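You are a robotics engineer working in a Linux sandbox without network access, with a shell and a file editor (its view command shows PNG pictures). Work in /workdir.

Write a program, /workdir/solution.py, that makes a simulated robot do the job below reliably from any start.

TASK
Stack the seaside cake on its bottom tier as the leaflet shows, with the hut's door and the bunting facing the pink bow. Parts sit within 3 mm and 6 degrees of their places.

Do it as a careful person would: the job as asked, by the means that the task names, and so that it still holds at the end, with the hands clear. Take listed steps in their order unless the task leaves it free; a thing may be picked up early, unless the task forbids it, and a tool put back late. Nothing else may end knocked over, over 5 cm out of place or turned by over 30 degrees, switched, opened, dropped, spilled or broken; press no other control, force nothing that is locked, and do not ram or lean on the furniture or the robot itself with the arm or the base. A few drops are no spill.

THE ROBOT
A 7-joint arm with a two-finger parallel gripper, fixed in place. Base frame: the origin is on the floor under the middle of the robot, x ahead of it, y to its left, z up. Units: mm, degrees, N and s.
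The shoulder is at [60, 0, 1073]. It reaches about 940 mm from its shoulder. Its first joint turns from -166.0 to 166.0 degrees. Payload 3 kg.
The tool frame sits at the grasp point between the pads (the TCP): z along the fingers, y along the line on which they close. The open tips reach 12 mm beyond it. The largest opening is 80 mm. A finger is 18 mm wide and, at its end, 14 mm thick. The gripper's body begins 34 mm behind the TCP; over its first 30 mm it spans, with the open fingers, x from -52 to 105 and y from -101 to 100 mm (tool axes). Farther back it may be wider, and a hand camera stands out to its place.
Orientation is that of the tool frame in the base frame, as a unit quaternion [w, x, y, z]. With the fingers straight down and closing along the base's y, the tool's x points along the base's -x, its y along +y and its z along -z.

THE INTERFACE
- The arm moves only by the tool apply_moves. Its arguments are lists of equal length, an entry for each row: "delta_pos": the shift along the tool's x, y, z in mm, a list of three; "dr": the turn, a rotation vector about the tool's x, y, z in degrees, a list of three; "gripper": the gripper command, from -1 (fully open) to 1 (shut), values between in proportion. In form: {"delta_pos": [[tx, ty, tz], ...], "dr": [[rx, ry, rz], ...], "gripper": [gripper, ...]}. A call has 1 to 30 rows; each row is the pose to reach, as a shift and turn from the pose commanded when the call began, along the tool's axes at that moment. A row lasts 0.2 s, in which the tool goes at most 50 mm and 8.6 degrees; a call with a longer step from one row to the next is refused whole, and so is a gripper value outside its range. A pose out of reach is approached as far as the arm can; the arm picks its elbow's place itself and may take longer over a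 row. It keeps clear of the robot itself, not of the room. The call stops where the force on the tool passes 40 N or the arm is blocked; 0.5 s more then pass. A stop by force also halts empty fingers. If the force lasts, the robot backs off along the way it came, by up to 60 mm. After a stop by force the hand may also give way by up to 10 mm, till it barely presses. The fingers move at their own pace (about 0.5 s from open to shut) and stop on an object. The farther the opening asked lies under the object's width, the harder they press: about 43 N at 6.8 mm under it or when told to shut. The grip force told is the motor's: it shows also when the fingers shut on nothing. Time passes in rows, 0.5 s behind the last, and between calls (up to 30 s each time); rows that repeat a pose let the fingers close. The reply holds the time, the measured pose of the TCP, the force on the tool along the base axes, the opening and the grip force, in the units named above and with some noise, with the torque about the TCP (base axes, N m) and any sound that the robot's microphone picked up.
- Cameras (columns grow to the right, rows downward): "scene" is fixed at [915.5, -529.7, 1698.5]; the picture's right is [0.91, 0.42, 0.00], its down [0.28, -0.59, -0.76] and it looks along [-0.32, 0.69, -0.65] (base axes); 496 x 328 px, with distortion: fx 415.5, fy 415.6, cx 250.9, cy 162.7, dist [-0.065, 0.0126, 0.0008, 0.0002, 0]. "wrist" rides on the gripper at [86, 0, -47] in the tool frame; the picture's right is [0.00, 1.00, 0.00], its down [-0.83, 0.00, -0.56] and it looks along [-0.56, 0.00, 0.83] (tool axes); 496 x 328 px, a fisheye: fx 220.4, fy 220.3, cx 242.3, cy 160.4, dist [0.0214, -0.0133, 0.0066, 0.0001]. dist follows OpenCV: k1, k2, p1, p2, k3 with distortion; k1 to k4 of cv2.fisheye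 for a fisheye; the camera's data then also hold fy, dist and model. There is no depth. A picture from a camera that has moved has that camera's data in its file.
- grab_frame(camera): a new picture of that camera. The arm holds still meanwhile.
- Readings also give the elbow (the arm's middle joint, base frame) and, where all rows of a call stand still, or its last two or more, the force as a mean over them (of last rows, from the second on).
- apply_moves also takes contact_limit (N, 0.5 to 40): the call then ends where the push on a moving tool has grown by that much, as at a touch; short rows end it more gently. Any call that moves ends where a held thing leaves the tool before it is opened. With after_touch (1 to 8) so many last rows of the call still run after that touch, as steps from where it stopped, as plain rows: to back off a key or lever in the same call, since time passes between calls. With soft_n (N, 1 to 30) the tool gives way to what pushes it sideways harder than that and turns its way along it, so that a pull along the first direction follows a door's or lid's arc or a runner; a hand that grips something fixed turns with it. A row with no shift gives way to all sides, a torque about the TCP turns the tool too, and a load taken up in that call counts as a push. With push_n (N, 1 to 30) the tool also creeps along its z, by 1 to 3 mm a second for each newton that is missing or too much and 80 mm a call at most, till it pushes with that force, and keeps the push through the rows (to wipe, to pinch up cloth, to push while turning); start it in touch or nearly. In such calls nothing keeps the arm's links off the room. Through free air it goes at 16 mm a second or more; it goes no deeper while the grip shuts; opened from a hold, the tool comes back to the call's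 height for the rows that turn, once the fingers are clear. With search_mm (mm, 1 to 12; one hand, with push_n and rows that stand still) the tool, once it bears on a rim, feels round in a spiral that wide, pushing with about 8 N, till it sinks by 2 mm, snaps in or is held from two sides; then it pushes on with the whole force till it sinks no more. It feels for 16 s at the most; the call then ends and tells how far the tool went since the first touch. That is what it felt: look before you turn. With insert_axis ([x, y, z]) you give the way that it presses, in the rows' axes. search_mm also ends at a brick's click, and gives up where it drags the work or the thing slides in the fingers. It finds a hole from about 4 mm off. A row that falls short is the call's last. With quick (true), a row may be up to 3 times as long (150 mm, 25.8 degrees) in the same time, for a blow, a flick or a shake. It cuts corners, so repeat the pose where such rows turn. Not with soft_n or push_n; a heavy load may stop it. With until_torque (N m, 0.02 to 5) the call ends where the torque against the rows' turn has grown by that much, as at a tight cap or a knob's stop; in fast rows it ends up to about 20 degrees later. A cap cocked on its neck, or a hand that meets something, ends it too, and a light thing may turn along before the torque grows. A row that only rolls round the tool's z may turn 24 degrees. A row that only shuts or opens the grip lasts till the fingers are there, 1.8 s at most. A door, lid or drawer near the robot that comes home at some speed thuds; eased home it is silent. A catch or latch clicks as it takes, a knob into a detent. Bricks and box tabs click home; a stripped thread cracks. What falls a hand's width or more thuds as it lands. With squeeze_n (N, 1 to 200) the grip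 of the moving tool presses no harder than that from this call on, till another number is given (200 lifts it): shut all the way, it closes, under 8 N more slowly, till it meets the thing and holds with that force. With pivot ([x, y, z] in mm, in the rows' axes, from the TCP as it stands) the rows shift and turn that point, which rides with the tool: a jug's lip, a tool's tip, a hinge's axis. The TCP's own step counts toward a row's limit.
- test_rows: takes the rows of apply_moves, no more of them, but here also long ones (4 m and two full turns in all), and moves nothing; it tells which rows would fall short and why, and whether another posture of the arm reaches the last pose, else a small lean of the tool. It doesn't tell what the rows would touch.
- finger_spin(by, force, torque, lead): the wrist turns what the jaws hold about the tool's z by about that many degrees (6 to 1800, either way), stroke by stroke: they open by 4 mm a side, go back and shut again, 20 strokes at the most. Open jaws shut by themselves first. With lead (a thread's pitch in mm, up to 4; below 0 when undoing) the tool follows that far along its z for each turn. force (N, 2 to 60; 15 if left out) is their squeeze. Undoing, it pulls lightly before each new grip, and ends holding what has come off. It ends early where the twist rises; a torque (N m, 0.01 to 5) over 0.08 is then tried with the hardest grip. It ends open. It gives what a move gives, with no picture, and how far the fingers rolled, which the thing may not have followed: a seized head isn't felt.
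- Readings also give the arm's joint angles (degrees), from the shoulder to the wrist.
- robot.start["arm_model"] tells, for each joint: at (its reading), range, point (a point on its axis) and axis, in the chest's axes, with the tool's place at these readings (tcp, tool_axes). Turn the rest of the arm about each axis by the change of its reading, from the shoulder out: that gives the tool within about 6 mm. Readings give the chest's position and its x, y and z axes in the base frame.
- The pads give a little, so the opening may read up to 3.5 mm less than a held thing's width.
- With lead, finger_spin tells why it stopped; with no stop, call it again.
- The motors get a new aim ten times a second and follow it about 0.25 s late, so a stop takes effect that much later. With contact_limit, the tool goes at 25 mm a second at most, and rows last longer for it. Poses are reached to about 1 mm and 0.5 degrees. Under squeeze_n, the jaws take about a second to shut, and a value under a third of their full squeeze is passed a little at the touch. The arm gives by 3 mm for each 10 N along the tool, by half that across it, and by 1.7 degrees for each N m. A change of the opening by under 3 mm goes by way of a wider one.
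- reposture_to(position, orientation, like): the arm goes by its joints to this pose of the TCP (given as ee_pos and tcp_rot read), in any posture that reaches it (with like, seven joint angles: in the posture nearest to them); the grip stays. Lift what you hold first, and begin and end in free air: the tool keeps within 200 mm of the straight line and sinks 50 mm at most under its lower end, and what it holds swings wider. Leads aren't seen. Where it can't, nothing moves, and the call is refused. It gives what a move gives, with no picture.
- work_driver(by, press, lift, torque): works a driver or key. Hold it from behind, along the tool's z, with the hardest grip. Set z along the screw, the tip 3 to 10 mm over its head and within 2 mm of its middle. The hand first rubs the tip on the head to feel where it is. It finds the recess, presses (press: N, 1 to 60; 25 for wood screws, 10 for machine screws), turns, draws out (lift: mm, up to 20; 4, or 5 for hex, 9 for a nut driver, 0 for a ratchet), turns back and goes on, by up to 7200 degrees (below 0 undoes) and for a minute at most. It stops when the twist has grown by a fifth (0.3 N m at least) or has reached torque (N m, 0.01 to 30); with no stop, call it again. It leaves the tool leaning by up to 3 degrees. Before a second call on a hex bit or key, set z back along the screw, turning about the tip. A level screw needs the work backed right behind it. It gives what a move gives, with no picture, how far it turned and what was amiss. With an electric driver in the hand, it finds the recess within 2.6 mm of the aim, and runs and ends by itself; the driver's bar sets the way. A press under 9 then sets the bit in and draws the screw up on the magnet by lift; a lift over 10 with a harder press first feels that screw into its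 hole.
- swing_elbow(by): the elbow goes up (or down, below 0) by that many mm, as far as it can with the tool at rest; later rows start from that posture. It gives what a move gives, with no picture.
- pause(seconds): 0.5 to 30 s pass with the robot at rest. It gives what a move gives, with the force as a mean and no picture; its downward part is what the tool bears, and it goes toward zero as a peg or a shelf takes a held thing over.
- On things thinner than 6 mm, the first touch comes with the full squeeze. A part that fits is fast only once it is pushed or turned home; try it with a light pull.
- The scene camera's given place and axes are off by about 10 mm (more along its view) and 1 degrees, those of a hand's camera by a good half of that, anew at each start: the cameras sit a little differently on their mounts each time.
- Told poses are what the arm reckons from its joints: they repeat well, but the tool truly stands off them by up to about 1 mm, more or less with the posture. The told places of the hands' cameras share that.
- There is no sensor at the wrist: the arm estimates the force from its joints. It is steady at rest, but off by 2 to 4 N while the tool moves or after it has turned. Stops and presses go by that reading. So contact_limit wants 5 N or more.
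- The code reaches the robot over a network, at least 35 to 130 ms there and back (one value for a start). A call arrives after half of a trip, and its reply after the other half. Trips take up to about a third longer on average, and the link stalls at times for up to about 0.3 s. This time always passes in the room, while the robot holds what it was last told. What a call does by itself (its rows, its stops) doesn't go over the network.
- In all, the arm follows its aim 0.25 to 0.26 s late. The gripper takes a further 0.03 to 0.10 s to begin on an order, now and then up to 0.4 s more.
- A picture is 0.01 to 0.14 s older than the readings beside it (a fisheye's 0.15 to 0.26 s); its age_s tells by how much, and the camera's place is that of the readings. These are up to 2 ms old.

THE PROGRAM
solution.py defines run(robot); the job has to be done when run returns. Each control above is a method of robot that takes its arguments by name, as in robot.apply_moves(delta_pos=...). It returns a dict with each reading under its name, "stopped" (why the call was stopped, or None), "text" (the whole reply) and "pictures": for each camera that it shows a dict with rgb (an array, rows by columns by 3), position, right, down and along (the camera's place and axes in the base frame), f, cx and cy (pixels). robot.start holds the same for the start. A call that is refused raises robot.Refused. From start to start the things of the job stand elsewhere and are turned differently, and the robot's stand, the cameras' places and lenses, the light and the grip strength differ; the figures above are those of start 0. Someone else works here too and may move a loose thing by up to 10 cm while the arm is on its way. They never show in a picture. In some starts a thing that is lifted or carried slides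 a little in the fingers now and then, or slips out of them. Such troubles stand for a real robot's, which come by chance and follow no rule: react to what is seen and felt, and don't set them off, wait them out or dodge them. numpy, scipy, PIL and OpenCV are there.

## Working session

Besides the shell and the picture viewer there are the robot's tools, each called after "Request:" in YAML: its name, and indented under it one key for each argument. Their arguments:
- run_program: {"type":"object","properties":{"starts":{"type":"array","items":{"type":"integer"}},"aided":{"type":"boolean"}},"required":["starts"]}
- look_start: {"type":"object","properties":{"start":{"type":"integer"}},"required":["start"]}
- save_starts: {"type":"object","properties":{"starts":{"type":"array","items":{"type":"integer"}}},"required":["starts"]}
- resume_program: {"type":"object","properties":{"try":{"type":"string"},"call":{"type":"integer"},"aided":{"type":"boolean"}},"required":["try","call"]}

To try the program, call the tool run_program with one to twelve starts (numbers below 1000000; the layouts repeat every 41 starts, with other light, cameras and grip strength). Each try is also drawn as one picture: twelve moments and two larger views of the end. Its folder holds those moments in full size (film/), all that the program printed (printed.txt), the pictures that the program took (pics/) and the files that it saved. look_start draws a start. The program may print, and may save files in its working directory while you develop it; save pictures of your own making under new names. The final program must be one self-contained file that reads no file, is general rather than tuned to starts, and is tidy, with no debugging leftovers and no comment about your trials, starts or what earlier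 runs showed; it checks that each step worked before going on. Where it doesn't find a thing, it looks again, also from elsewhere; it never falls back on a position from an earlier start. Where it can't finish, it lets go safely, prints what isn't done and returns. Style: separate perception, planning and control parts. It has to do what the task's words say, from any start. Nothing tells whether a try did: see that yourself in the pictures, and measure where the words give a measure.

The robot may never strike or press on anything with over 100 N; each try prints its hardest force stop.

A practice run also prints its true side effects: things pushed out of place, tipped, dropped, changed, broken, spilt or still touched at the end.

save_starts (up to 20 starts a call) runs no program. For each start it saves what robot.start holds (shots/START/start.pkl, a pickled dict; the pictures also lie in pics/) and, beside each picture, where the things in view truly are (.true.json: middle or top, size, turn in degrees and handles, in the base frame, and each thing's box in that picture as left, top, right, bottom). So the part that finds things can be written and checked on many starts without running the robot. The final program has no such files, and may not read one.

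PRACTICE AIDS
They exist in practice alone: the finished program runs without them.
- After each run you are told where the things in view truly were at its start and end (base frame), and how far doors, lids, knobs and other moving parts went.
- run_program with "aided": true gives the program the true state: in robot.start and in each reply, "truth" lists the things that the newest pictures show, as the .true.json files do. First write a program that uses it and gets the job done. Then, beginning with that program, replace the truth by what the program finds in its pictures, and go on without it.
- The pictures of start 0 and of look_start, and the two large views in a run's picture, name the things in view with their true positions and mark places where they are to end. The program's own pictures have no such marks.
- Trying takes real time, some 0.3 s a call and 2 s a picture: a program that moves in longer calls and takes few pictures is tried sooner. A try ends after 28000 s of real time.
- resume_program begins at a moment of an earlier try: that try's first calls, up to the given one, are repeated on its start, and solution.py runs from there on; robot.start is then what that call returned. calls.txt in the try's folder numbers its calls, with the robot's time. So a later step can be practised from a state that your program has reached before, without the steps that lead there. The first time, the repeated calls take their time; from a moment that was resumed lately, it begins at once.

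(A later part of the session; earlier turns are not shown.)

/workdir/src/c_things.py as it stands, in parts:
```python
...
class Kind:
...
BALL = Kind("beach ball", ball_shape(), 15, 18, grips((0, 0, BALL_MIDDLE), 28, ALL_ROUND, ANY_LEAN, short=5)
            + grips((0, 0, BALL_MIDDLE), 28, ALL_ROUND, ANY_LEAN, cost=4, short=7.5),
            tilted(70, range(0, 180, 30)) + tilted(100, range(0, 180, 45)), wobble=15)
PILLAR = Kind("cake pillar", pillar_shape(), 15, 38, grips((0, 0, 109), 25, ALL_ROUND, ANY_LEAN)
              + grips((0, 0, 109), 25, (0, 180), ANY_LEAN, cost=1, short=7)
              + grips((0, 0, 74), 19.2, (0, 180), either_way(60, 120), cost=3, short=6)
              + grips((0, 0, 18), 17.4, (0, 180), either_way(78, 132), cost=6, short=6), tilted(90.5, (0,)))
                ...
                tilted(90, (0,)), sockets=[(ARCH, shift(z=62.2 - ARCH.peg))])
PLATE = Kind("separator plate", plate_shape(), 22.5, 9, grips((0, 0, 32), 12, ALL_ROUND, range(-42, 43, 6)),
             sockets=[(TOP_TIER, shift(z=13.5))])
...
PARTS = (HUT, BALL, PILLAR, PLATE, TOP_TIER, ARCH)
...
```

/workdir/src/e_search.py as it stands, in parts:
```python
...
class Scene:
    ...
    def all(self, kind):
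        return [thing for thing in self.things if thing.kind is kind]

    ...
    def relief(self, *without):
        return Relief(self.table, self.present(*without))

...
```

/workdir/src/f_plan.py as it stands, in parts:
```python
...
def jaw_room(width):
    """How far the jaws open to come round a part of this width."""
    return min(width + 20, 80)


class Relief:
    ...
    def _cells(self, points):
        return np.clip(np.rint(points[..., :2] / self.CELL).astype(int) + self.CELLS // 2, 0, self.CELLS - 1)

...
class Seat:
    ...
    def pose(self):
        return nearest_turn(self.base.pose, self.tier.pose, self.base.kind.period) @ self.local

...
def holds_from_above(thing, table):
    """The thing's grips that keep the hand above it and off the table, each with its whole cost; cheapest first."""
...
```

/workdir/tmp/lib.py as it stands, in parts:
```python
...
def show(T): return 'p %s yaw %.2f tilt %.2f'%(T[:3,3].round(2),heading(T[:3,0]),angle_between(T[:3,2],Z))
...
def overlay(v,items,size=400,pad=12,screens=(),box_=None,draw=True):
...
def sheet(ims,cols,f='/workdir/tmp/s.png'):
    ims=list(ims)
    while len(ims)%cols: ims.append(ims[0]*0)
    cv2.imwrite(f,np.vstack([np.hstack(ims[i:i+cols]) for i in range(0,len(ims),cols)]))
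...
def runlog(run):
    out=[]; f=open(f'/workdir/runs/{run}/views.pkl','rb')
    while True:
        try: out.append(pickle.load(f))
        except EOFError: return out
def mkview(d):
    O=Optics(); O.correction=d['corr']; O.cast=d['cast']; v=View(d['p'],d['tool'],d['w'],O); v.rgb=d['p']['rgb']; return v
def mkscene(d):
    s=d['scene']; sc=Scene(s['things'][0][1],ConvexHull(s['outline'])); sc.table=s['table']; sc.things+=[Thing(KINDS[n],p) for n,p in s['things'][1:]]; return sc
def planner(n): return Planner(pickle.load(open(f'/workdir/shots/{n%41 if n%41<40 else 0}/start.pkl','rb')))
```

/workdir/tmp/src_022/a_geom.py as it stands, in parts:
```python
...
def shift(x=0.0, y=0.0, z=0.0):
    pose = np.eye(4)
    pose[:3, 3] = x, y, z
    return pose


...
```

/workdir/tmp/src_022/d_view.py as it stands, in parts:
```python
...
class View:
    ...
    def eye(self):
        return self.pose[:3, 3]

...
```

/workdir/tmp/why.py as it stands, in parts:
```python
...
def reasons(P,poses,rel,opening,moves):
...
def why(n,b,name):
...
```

```bash
cd /workdir/runs; for r in 023_start41 023_start135; do echo == $r; awk '/DROP/{f=1} f' $r/trace.txt | grep -vE " sight | press " | grep -v "follow None" | sed -E 's/ +/ /g; s/cake //; s/beach //; s/separator //' | cut -c1-165 | head -75; done
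```

```text
== 023_start41
 100.4 DROP hut [575. 140. 860.] thud
 103.0 SETBACK the hut slipped out of the fingers v 10
 115.5 locate hut [11, 12] False None False 8.3s
 138.0 locate hut [13, 14, 15] False None False 10.0s
 166.3 locate hut [16, 17, 18, 19] False None False 18.8s
 200.2 locate hut [20, 21, 22, 23, 24] False None False 13.8s
 200.2 SETBACK the hut is nowhere to be seen v 24
 200.2 TRUTH [('hut', [289.0, 95.0, 20.0], -120.0, 83)]
 226.4 locate hut [25, 26] False None False 8.5s
 250.3 locate hut [27, 28, 29] False None False 10.5s
 278.1 locate hut [30, 31, 32, 33] False None False 12.4s
 310.2 locate hut [34, 35, 36, 37, 38] False None False 13.7s
 310.2 SETBACK the hut is nowhere to be seen v 38
 310.2 TRUTH [('hut', [289.0, 95.0, 20.0], -120.0, 83)]
 328.0 UNDONE ['hut', 'beach ball', 'pillar', 'cake pillar', 'cake pillar', 'cake pillar', 'plate', 'top tier', 'bunting arch']
 340.8 locate ball [40, 41] True p[679.5 351.2 741. ] y-16.8 t0.0 0.80 ERR [-0.5 0.2 1.4] y0 t0 1.8s
 340.8 transfer ball (np.float64(0.0), 28, 'lean 0/0', 'seat') 2.2s
 360.3 picked ball v 42 w 17.6
 362.2 DROP ball [579. 346. 881.] None
 364.5 SETBACK the ball slipped out of the fingers v 42
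 376.6 locate ball [43, 44] True p[680.7 351.2 741. ] y-17.5 t0.0 0.63 ERR [0.7 0.2 1.4] y-1 t0 1.7s
 392.2 locate ball [45, 46] True p[679.4 351.7 741. ] y-15.9 t0.0 0.82 ERR [-0.6 0.7 1.4] y0 t0 1.7s
 392.2 transfer ball (np.float64(0.0), 28, 'lean 0/0', 'seat') 2.7s
 411.2 picked ball v 47 w 26.3
 440.2 released ball v 50 [ -0.2 -0. -0. 0. -0. -134.8] 0.70 ERR [0.4 0.7 1.5] y0 t0
 452.5 locate pillar [51, 52] True p[282.6 442.6 744.2] y44.8 t0.2 0.71 ERR [-0.4 -0.2 1. ] y-0 t0 1.0s
 452.5 transfer pillar (np.float64(0.5), 25, 'lean 0/0', 'seat') 3.4s
 471.8 picked pillar v 53 w 24.6
 476.5 DROP pillar [471. 435. 958.] None
 479.1 SETBACK the pillar slipped out of the fingers v 53
 490.0 locate pillar [54, 55] True p[430.4 440. 820.8] y12.7 t0.3 0.58 ERR [-0.8 0.2 1.6] y1 t0 3.2s
 505.4 locate pillar [56, 57] True p[237.7 487.9 744.3] y45.2 t0.2 0.66 ERR [-0.4 -0. 1.1] y0 t0 1.0s
 505.4 transfer pillar (np.float64(0.3), 25, 'lean 0/0', 'seat') 2.7s
 525.6 picked pillar v 58 w 24.6
 529.4 DROP pillar [ 467. 362. 1003.] None
 532.6 SETBACK the pillar slipped out of the fingers v 58
 538.0 UNDONE ['pillar', 'cake pillar', 'cake pillar', 'cake pillar', 'plate', 'top tier', 'bunting arch']
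 552.5 locate pillar [60, 61] True p[372.9 395.7 764.8] y-51.8 t75.4 0.69 ERR [ 0.4 -0. 4.4] y-2 t72 3.1s
 552.5 transfer pillar None 0.7s
 552.5 rake pillar ['p[357.7 459.3 801.2] y135.0 t160.0', 'p[299. 400.6 801.2] y135.0 t160.0'] 1.1s
 565.7 follow stopped in row 18: the force on the tool passed its limit at 40 N (the {} [364.6, 457.9, 907.6] w 0.6
 565.7 SETBACK the arm didn't arrive: stopped in row 18: the force on the tool passed its limit at 40 N (the readings are from after the stop); the commanded pose is
 588.5 locate pillar [64, 65] True p[371.8 396.9 759. ] y-46.4 t72.4 0.69 ERR [-0.2 0.5 1.5] y4 t72 2.9s
 588.5 transfer pillar None 1.2s
 588.5 rake pillar None 1.5s
 588.5 SETBACK there is no way to take hold of the pillar v 65
 616.9 locate pillar [68, 69] True p[371.9 396.9 759.4] y-34.7 t72.9 0.69 ERR [-0.1 0.7 1.3] y0 t72 2.6s
 616.9 transfer pillar None 0.7s
 616.9 rake pillar None 2.1s
 616.9 SETBACK there is no way to take hold of the pillar v 69
 629.9 UNDONE ['pillar', 'cake pillar', 'cake pillar', 'plate', 'top tier', 'bunting arch']
 643.3 locate pillar [71, 72] True p[327.7 487.8 744.5] y43.5 t0.1 0.69 ERR [-0.4 -0.1 1.3] y-2 t0 1.0s
 643.3 transfer pillar (np.float64(0.0), 25, 'lean 0/0', 'seat') 2.9s
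 660.9 picked pillar v 73 w 24.6
 665.0 DROP pillar [393. 414. 956.] thud
 667.4 SETBACK the pillar slipped out of the fingers v 73
 678.6 locate pillar [74, 75] True p[376.5 436.3 750.8] y146.1 t0.1 0.65 ERR [-0.5 0.2 1.6] y4 t0 1.7s
 691.0 locate pillar [76, 77] True p[376.4 436. 750.2] y103.3 t0.4 0.64 ERR [-0.3 0.3 1. ] y6 t0 2.9s
 691.0 transfer pillar (np.float64(0.0), 25, 'lean 0/0', 'seat') 3.6s
 714.1 picked pillar v 78 w 24.4
 755.2 released pillar v 82 [ 1.1 -1.8 -0. 0. -0. -0. ] 0.52 ERR [-1.1 -0.7 1.7] y-7 t0
 768.2 locate pillar [83, 84] True p[282. 533.1 744.5] y44.8 t0.2 0.65 ERR [-0.8 0.2 1.3] y-0 t0 1.0s
 768.2 transfer pillar (np.float64(0.0), 25, 'lean 0/0', 'seat') 3.9s
 791.4 picked pillar v 85 w 23.8
 795.3 DROP pillar [ 366. 386. 1023.] thud
 797.7 SETBACK the pillar slipped out of the fingers v 85
 804.1 UNDONE ['pillar', 'plate', 'top tier', 'bunting arch']
 818.8 locate plate [87, 88] True p[375.8 640.5 741. ] y-26.3 t0.1 0.68 ERR [-0.2 0.4 1.5] y-0 t0 1.9s
 818.8 transfer plate (np.float64(0.0), 12, 'lean 0/0', 'seat') 3.6s
 837.9 picked plate v 89 w 11.5
 842.0 DROP plate [463. 380. 959.] None
 844.2 SETBACK the plate slipped out of the fingers v 89
 855.3 DOUBT bottom tier [90, 91] ERR [-0.2 -0.1 1. ] y-0 t0
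 855.3 locate bottom tier [90, 91] False p[462.8 380.9 741. ] y-54.0 t0.0 False ERR [-0.2 -0.1 1. ] y-0 t0 6.8s
 855.3 SETBACK the bottom tier isn't where it was v 91
== 023_start135
 115.8 DROP hut [344. 424. 891.] thud
 120.0 SETBACK the hut slipped out of the fingers v 11
 130.2 locate hut [12, 13] True p[301. 409.9 754.9] y-162.0 t81.2 0.74 ERR [ 0.6 -0.1 0.4] y1 t83 2.2s
 142.6 locate hut [14, 15] True p[300.9 409.9 755. ] y-165.4 t81.8 0.83 ERR [ 0.5 -0.2 0. ] y-2 t83 2.5s
 142.6 transfer hut (np.float64(8.9), 32, 'lean 28/54', 'p[428.2 550.8 804. ] y-44.7 t0.0') 8.9s
 167.8 picked hut v 16 w 31.7
 188.0 place False True
 199.9 locate hut [19, 20] True p[430.4 548.4 803.4] y120.1 t0.1 0.78 ERR [ 0.4 -0.7 -0.3] y0 t0 1.8s
 199.9 transfer hut (np.float64(1.2), 32, 'lean 12/12', 'seat') 1.1s
 218.8 picked hut v 21 w 31.7
 240.9 released hut v 24 [ 0.2 0. 0. -0. 0. 0. ] 0.86 ERR [-0.2 -0.3 0.3] y0 t0
 253.2 locate ball [25, 26] True p[627.6 271.6 740.1] y56.9 t0.0 0.79 ERR [-0.4 -0.4 0.5] y-0 t0 2.0s
 253.2 transfer ball (np.float64(0.0), 28, 'lean 0/0', 'seat') 2.2s
 274.4 picked ball v 27 w 25.9
 276.7 DROP ball [568. 368. 857.] None
 279.8 SETBACK the ball slipped out of the fingers v 27
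 291.3 locate ball [28, 29] True p[540.4 396.8 748. ] y50.4 t80.6 0.70 ERR [ 1.1 -0.6 -1.4] y3 t93 2.6s
 305.1 locate ball [30, 31] True p[538. 395. 755.1] y38.4 t94.0 0.82 ERR [ 0.6 -1.1 0.5] y6 t93 2.4s
 305.1 transfer ball None 0.8s
 305.1 rake ball None 2.5s
 305.1 SETBACK there is no way to take hold of the ball v 31
 332.9 locate ball [34, 35] True p[538.1 394.7 754.8] y38.6 t93.7 0.84 ERR [ 0.7 -1.4 0.4] y7 t93 2.4s
 332.9 transfer ball None 0.5s
 332.9 rake ball None 1.9s
 332.9 SETBACK there is no way to take hold of the ball v 35
 344.3 UNDONE ['ball', 'pillar', 'cake pillar', 'cake pillar', 'cake pillar', 'plate', 'top tier', 'bunting arch']
 357.5 locate pillar [37, 38] True p[141.8 583.3 743.3] y-43.6 t0.2 0.67 ERR [ 0.7 -0.4 0. ] y1 t0 0.6s
 357.5 transfer pillar (np.float64(0.0), 25, 'lean 0/0', 'seat') 2.3s
 374.2 picked pillar v 39 w 23.8
 376.2 DROP pillar [209. 578. 946.] None
 379.1 SETBACK the pillar slipped out of the fingers v 39
 389.6 locate pillar [40, 41] True p[141.5 581.9 743.8] y-45.0 t0.5 0.72 ERR [ 0.4 -0.6 0.6] y-1 t0 1.1s
 401.4 locate pillar [42, 43] True p[141.8 582.6 743.2] y-43.7 t0.3 0.67 ERR [ 0.7 -0.2 -0.1] y0 t0 0.6s
 401.4 transfer pillar (np.float64(0.0), 25, 'lean 0/0', 'seat') 2.4s
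 418.3 picked pillar v 44 w 24.0
 437.9 released pillar v 47 [ 0.2 -0.4 -0. 0. -0. 0. ] 0.58 ERR [ 0.4 -1.3 0.8] y1 t0
 449.1 locate pillar [48, 49] True p[ 96.3 628.8 743.3] y-46.8 t0.1 0.68 ERR [ 0.3 -0.1 0.1] y-2 t0 0.6s
 449.1 transfer pillar (np.float64(0.0), 25, 'lean 0/0', 'seat') 3.6s
 468.1 picked pillar v 50 w 24.7
 472.8 DROP pillar [428. 550. 956.] thud
 475.9 SETBACK the pillar slipped out of the fingers v 50
 481.7 UNDONE ['pillar', 'cake pillar', 'cake pillar', 'plate', 'top tier', 'bunting arch']
 495.1 locate pillar [52, 53] True p[187.2 628.6 742.9] y-46.5 t0.3 0.70 ERR [ 0.1 -0.2 -0.3] y-1 t0 0.6s
 495.1 transfer pillar (np.float64(0.0), 25, 'lean 0/0', 'seat') 2.7s
 512.7 picked pillar v 54 w 24.0
 515.2 DROP pillar [322. 550. 958.] None
 518.5 SETBACK the pillar slipped out of the fingers v 54
 528.4 locate pillar [55, 56] True p[405.6 507.6 819.9] y93.2 t0.8 0.63 ERR [-0.5 -1.6 0.6] y1 t0 2.7s
 542.2 locate pillar [57, 58] True p[406. 509.4 819.6] y134.5 t0.2 0.64 ERR [-0.1 -0.5 0.4] y-2 t0 1.8s
 542.2 transfer pillar (np.float64(0.0), 25, 'lean 0/0', 'seat') 3.8s
 561.7 picked pillar v 59 w 24.2
 706.3 SETBACK the pillar doesn't sit in its place v 72
 727.4 locate pillar [75, 76] False p[324.2 550.3 782.1] y14.8 t0.0 False ERR [-8.8 32.2 6.9] y-2 t90 3.4s
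 727.4 SETBACK the pillar isn't where it was v 76
 740.0 locate pillar [77, 78] False None False 3.3s
 757.5 locate pillar [79, 80, 81] False None False 4.1s
 779.3 locate pillar [82, 83, 84, 85] False None False 6.6s
 805.8 locate pillar [86, 87, 88, 89, 90] False None False 8.9s
 805.8 SETBACK the pillar is nowhere to be seen v 90
 805.8 TRUTH [('pillar', [364.0, 525.0, 833.0], 41.0, 90), ('cake pillar', [379.0, 607.0, 839.0], -48.0, 0), ('cake pillar', [141.0, 675.0, 801.0], -45.0, 0), ('cake
 826.2 locate pillar [91, 92] False None False 2.0s
 842.0 locate pillar [93, 94, 95] False None False 2.7s
 861.7 locate pillar [96, 97, 98, 99] False None False 3.0s
 882.5 locate pillar [100, 101, 102, 103, 104] False None False 4.9s
 882.5 SETBACK the pillar is nowhere to be seen v 104
 882.5 TRUTH [('pillar', [364.0, 525.0, 833.0], 41.0, 90), ('cake pillar', [379.0, 607.0, 839.0], -48.0, 0), ('cake pillar', [141.0, 675.0, 801.0], -45.0, 0), ('cake
 891.3 UNDONE ['pillar', 'cake pillar', 'plate', 'top tier', 'bunting arch']
 905.0 locate pillar [106, 107] True p[142. 673.8 743.3] y-43.1 t0.2 0.69 ERR [ 1. -1. 0.1] y2 t0 0.9s
 905.0 transfer pillar (np.float64(0.0), 25, 'lean 0/0', 'seat') 3.7s
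 923.6 picked pillar v 108 w 23.5
 927.2 DROP pillar [378. 498. 957.] None
 930.3 SETBACK the pillar slipped out of the fingers v 108
 940.1 locate pillar [109, 110] True p[525.2 418.7 753.9] y-170.4 t90.8 0.72 ERR [ 0.2 -0.5 0. ] y1 t91 2.2s
 953.5 locate pillar [111, 112] True p[524.7 418.5 753.8] y166.8 t91.1 0.75 ERR [-0.4 -0.6 -0.3] y-7 t91 2.0s
 953.5 transfer pillar None 1.0s
```

```bash
cd /workdir; grep -h "picked beach ball" runs/0[12]*/trace.txt | awk '{printf "%s ",$NF}'; echo; awk '$1>340 && $1<378' runs/023_start41/trace.txt | cut -c1-200; awk '$2>353 && $2<366' runs/023_start41/calls.txt; cat > tmp/t1.py <<'E'
exec(open('/workdir/tmp/lib.py').read())
L=runlog('023_start41')
for n in (42,43,47,48):
    print(n,show(L[n]['tool']),L[n]['w'],[(t['centre'],t['yaw'],t['tilt']) for t in L[n]['truth'] if 'ball' in t['name']])
ims=[]
for n in (48,49):
    v=mkview(L[n]); sc=mkscene(L[n]); ims.append(overlay(v,[(BALL.shape,sc.all(BALL)[0].pose)],400,pad=40,draw=False))
L=runlog('023_start135'); ims.append(mkview(L[75]).rgb[::-1,::-1,::-1][:, 48:448].copy()); ims[-1]=cv2.copyMakeBorder(ims[-1],0,72,0,0,0)
sheet(ims,3)
E
OMP_NUM_THREADS=1 timeout 500 python3 tmp/t1.py
```

```text
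26.2 25.3 26.4 26.2 26.0 25.8 26.1 26.0 26.4 26.0 26.2 26.2 26.2 25.9 17.6 26.3 
 340.8 locate beach ball [40, 41] True p[679.5 351.2 741. ] y-16.8 t0.0 0.80 ERR [-0.5  0.2  1.4] y0 t0 1.8s
 340.8 transfer beach ball (np.float64(0.0), 28, 'lean 0/0', 'seat') 2.2s
 360.3 picked beach ball v 42 w 17.6
 362.2 DROP beach ball [579. 346. 881.] None
 364.5 SETBACK the beach ball slipped out of the fingers v 42
 376.6 locate beach ball [43, 44] True p[680.7 351.2 741. ] y-17.5 t0.0 0.63 ERR [0.7 0.2 1.4] y-1 t0 1.7s
186 356.3 s apply_moves
187 358.5 s apply_moves
188 360.3 s apply_moves
189 362.2 s apply_moves
190 364.5 s apply_moves
191 365.9 s apply_moves
42 p [679.1 351.1 846.5] yaw -31.91 tilt 179.84 47.9 [([680.0, 351.0, 762.0], -107.0, 0)]
43 p [ 446.2  284.2 1005.9] yaw -96.49 tilt 174.07 79.8 [([680.0, 351.0, 762.0], -106.0, 0)]
47 p [679.3 351.3 846.7] yaw -165.99 tilt 179.89 47.9 [([680.0, 351.0, 762.0], -106.0, 0)]
48 p [502.7 324.8 884.4] yaw 21.43 tilt 179.74 26.3 [([503.0, 325.0, 870.0], 82.0, 0)]
```

View /workdir/tmp/s.png

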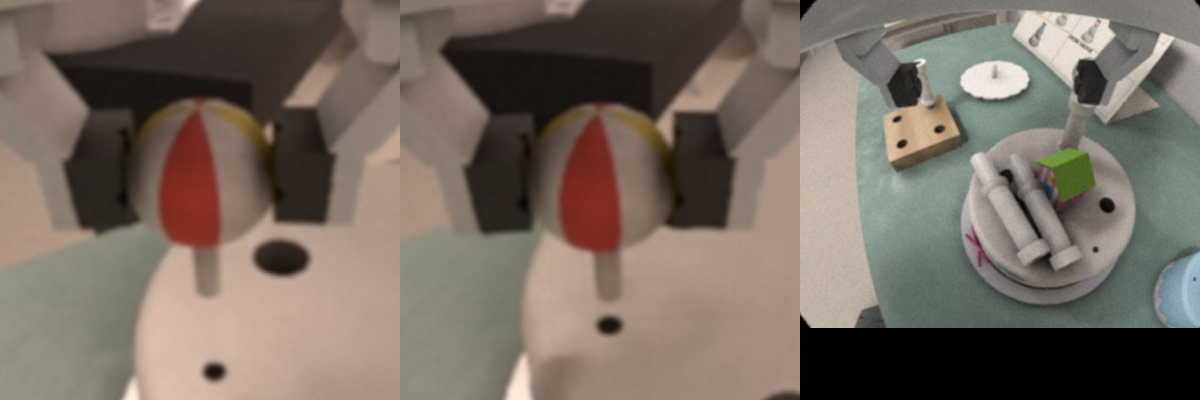

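```bash
cd /workdir; cat > tmp/t1.py <<'E'
exec(open('/workdir/tmp/why.py').read().split('if A:')[0])
ims=[]
KINDS.update({'junk '+k.name:Kind('junk',k.shape) for k in PARTS})
for run,n,vn,kind in (('023_start135',135,32,BALL),('023_start41',41,66,PILLAR),('023_start135',135,113,PILLAR)):
    L=runlog(run); sc=mkscene(L[vn]); P=planner(n); th=[t for t in sc.all(kind) if t.pose is not None and t.tilt>30][0]; rel=sc.relief(th)
    gs=holds_from_above(th,sc.table); rs=[]
    for w in {g.width for g in gs}:
        T=np.array([th.pose@g.pose for g in gs if g.width==w])[:300]; rs+=reasons(P,T,rel,jaw_room(w),[(np.eye(4),shift(z=-70)),(shift(z=45),np.eye(4))])
    print(show(th.pose),len(gs),Counter(rs).most_common(7))
    r=sc.relief(); c=r._cells(th.middle); h=r.heights[c[0]-100:c[0]+100,c[1]-100:c[1]+100]
    ims.append(cv2.resize(cv2.applyColorMap(np.clip((h-sc.table)*1.6,0,255).astype(np.uint8),cv2.COLORMAP_TURBO)[::-1,::-1].copy(),(328,328)))
    ims.append(mkview(L[vn-1]).rgb[::-1,::-1,::-1][:, 84:412].copy())
sheet(ims[::2]+ims[1::2],3)
E
OMP_NUM_THREADS=1 timeout 500 python3 tmp/t1.py
```

```text
p [538.01 395.04 755.07] yaw 38.43 tilt 93.99 280 [('finger+hand@0', 248), ('reach0', 32)]
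p [371.76 396.86 759.01] yaw -46.36 tilt 72.37 229 [('finger+hand@0', 172), ('reach0', 57)]
p [524.65 418.47 753.77] yaw 166.82 tilt 91.08 90 [('finger+hand@0', 76), ('reach0', 14)]
```

View /workdir/tmp/s.png

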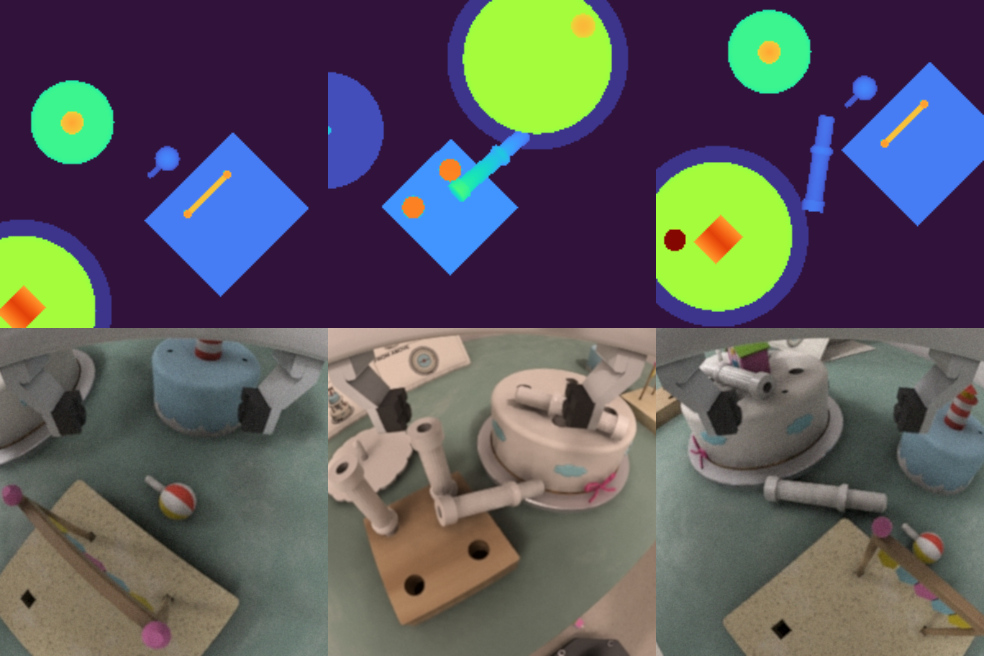

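```bash
cd /workdir; ls; cat mk.sh; wc -l src/*; cat src/a_geom.py src/b_shapes.py
```

```text
mk.sh
pics
runs
shots
solution.py
src
start0
tmp
#!/bin/bash
cd /workdir; if [ "$1" = final ]; then cat src/[a-z]_*.py > solution.py; else cat src/[a-z]_*.py tmp/dbg.py $@ > solution.py; fi
cd /tmp && python3 -c "exec(open('/workdir/solution.py').read())" && wc -l /workdir/solution.py
   86 src/a_geom.py
  142 src/b_shapes.py
  179 src/c_things.py
  185 src/d_view.py
  305 src/e_search.py
  418 src/f_plan.py
  100 src/g_arm.py
  395 src/h_job.py
 1810 total
import itertools
from collections import Counter
from contextlib import suppress
from dataclasses import dataclass, field

import cv2
import numpy as np
from scipy.optimize import least_squares
from scipy.spatial import ConvexHull
from scipy.spatial.transform import Rotation

# ----------------------------------------------------------------------------
# Geometry (poses are 4 x 4 matrices; mm and degrees)
# ----------------------------------------------------------------------------

X, Y, Z = np.eye(3)


def shift(x=0.0, y=0.0, z=0.0):
    pose = np.eye(4)
    pose[:3, 3] = x, y, z
    return pose


def turn(axis, degrees=1.0):
    pose = np.eye(4)
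    pose[:3, :3] = Rotation.from_rotvec(np.asarray(axis, float) * degrees, degrees=True).as_matrix()
    return pose


def nudge(six):
    """The pose made of a shift (first three) and a rotation vector (last three)."""
    return shift(*six[:3]) @ turn(six[3:])


def nudges(sixes):
    poses = np.tile(np.eye(4), (len(sixes), 1, 1))
    poses[:, :3, :3], poses[:, :3, 3] = Rotation.from_rotvec(sixes[:, 3:], degrees=True).as_matrix(), sixes[:, :3]
    return poses


def swing(start, end):
    """The shortest turn that takes one direction to another."""
    return turn(unit(np.cross(start, end)), angle_between(start, end))


def difference(a, b):
    """The nudge that takes pose a to pose b, in the axes of a."""
    step = inverse(a) @ b
    return np.r_[step[:3, 3], Rotation.from_matrix(step[:3, :3]).as_rotvec(degrees=True)]


def inverse(pose):
    return np.linalg.inv(pose)


def carry(pose, points):
    """Points moved by a pose, or by each of a stack of poses."""
    return points @ np.swapaxes(pose[..., :3, :3], -1, -2) + pose[..., None, :3, 3]


def unit(vectors):
    return vectors / (np.linalg.norm(vectors, axis=-1, keepdims=True) + 1e-12)


def heading(vector):
    return np.degrees(np.arctan2(vector[1], vector[0]))


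def angle_between(a, b):
    return np.degrees(np.arccos(np.clip(np.sum(unit(a) * unit(b), axis=-1), -1, 1)))


def wrap(degrees, period=360.0):
    return (degrees + period / 2) % period - period / 2


def tool_pose(position, azimuth, lean=0.0):
    """Fingers pointing down, leant towards the azimuth; the camera rides on the opposite side."""
    return shift(*position) @ turn(Z, azimuth) @ turn(Y, 180 - lean)


def nearest_turn(pose, like, period):
    """The pose, turned about its own z by whole periods so that it points most nearly like another."""
    spin = heading(pose[:3, :3].T @ like[:3, 0])
    return pose @ turn(Z, spin - wrap(spin, period))

# ----------------------------------------------------------------------------
# Shapes: every thing is a union of convex solids, with marks drawn on them
# ----------------------------------------------------------------------------

# log(red / green) and log(blue / green) in white light, how far blur may fade them, and their spread
COLOURS = {
    "white": (0.0, 0.0, 1.0, 0.035), "table": (-0.17, -0.025, 0.85, 0.035), "sky": (-0.22, 0.11, 0.75, 0.035),
    "lime": (-0.3, -0.9, 0.4, 0.06), "pink": (0.57, 0.38, 0.25, 0.05), "blue": (-0.58, 0.19, 0.45, 0.05),
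    "red": (0.85, -0.1, 0.25, 0.05), "yellow": (0.1, -1.25, 0.3, 0.06), "wood": (0.14, -0.22, 0.75, 0.035),
    "foam": (0.04, -0.16, 0.8, 0.03),
}
COLOUR_INDEX = {name: i for i, name in enumerate(COLOURS)}


def circle(radius, centre, sides=32, u=X, v=Y):
    angles = np.linspace(0, 2 * np.pi, sides, endpoint=False)[:, None]
    return np.asarray(centre) + radius * (np.cos(angles) * u + np.sin(angles) * v)


def lathe(profile, x=0.0, y=0.0, sides=32):
    """Corners of an upright turned solid with this (radius, height) profile."""
    return np.vstack([circle(radius, (x, y, z), sides) for radius, z in profile])


def box(xs, ys, zs):
    return np.array(list(itertools.product(xs, ys, zs)), float)


def prism(outline, ys):
    """Corners of an (x, z) outline drawn out along y."""
    return np.array([(x, y, z) for x, z in outline for y in ys], float)


def sphere(radius, centre, longitudes=range(0, 360, 30), rings=7):
    down, around = np.meshgrid(np.linspace(0, np.pi, rings), np.radians(list(longitudes)))
    rays = np.stack([np.sin(down) * np.cos(around), np.sin(down) * np.sin(around), np.cos(down)], -1)
    return np.asarray(centre) + radius * rays.reshape(-1, 3)


def spread_out(points, count):
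    """Picks points so that each is as far as can be from those before it."""
    picks, gaps = [], np.full(len(points), np.inf)
    for _ in range(count):
        picks.append(gaps.argmax())
        gaps = np.minimum(gaps, np.sum((points - points[picks[-1]]) ** 2, axis=1))
    return picks


class Solid:
    def __init__(self, corners, colour="white", weight=1.0):
        """The weight is how much the solid's edges count when it is fitted to a picture."""
        self.hull = ConvexHull(corners)
        self.planes = np.unique(self.hull.equations.round(5) + 0.0, axis=0)
        self.corners = corners[self.hull.vertices]
        self.centre = (self.corners.min(0) + self.corners.max(0)) / 2
        self.radius = np.linalg.norm(self.corners - self.centre, axis=1).max()
        self.colour, self.weight = COLOUR_INDEX[colour], weight

    def edges(self):
        """Each edge's ends and the normals of the two faces that meet in it."""
        normals = self.hull.equations[:, :3]
        for i, (triangle, neighbours) in enumerate(zip(self.hull.simplices, self.hull.neighbors)):
            for k, j in enumerate(neighbours):
                if j > i and normals[i] @ normals[j] < 0.99999:
                    yield *self.hull.points[np.delete(triangle, k)], normals[i], normals[j], self.weight

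    def distance(self, points):
        """A lower bound of the distance to the solid, negative inside."""
        return (points @ self.planes[:, :3].T + self.planes[:, 3]).max(-1)

    def hits(self, eye, rays):
        """How far from the eye each ray enters the solid; infinite for those that pass it."""
        depths = np.full(len(rays), np.inf)
        towards = self.centre - eye
        near = np.flatnonzero(np.maximum(rays @ towards, 0) ** 2 >= towards @ towards - self.radius ** 2)
        if len(near):
            slope = rays[near] @ self.planes[:, :3].T + 1e-9
            crossing = -(self.planes[:, :3] @ eye + self.planes[:, 3] + 0.15) / slope
            enter, leave = np.where(slope < 0, crossing, 0).max(1), np.where(slope > 0, crossing, np.inf).min(1)
            depths[near] = np.where(enter < leave, enter, np.inf)
        return depths


@dataclass
class Mark:
    """A closed line on a face: the rim of a hole, or a painted patch."""
    outline: np.ndarray
    normal: np.ndarray
    weight: float = 1.0
    colour: str = ""

    def edges(self):
        for a, b in zip(self.outline, np.roll(self.outline, -1, axis=0)):
            yield a, b, self.normal, self.normal, self.weight


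class Shape:
    """Solids and marks, sampled along their edges and over their surface."""

    def __init__(self, solids, marks=(), step=1.5):
        self.solids, self.marks, self.step = solids, marks, step
        self.corners = np.vstack([solid.corners for solid in solids])
        self.corners = self.corners[ConvexHull(self.corners).vertices]
        self.centre = (self.corners.min(0) + self.corners.max(0)) / 2
        self.radius = np.linalg.norm(self.corners - self.centre, axis=1).max()
        self._sample_edges()
        self._sample_surface()

    def distance(self, points):
        return np.min([solid.distance(points) for solid in self.solids], axis=0)

    def _sample_edges(self):
        rows = []
        for source in [*self.solids, *self.marks]:
            for a, b, first, second, weight in source.edges():
                length = np.linalg.norm(b - a)
                count = max(1, round(length / self.step))
                rows += [np.r_[a + (b - a) * (k + 0.5) / count, unit(b - a), first, second,
                               weight * length / count / self.step, isinstance(source, Mark)] for k in range(count)]
        rows = np.array(rows)
        rows = rows[(self.distance(rows[:, :3]) > -0.15) & (rows[:, 12] > 0)]
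        self.edge_points, self.tangents, self.first, self.second = np.split(rows[:, :12], 4, axis=1)
        self.edge_weights, self.drawn = rows[:, 12], rows[:, 13] > 0
        self.sharp = self.drawn | (np.sum(self.first * self.second, axis=1) < 0.8)

    def _sample_surface(self, count=400):
        random = np.random.default_rng(0)
        faces = np.vstack([solid.hull.points[solid.hull.simplices] for solid in self.solids])
        normals = np.vstack([solid.hull.equations[:, :3] for solid in self.solids])
        colours = np.concatenate([[solid.colour] * len(solid.hull.simplices) for solid in self.solids])
        areas = np.linalg.norm(np.cross(faces[:, 1] - faces[:, 0], faces[:, 2] - faces[:, 0]), axis=1)
        picks = random.choice(len(faces), 10 * count, p=areas / areas.sum())
        points = np.einsum("nk,nkd->nd", random.dirichlet(np.ones(3), len(picks)), faces[picks])
        bare = np.flatnonzero(self.distance(points + 0.3 * normals[picks]) > 0.1)
        bare = bare[spread_out((points + 0.04 * self.radius * normals[picks])[bare], count)]
        self.skin, self.skin_normals, self.skin_colours = points[bare], normals[picks[bare]], colours[picks[bare]]
        for mark in self.marks:
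            if mark.colour:
                near = (self.skin > mark.outline.min(0) - 0.7 * np.abs(mark.normal)).all(1) \
                    & (self.skin < mark.outline.max(0) + 0.7 * np.abs(mark.normal)).all(1)
                self.skin_colours[near] = COLOUR_INDEX[mark.colour]
```

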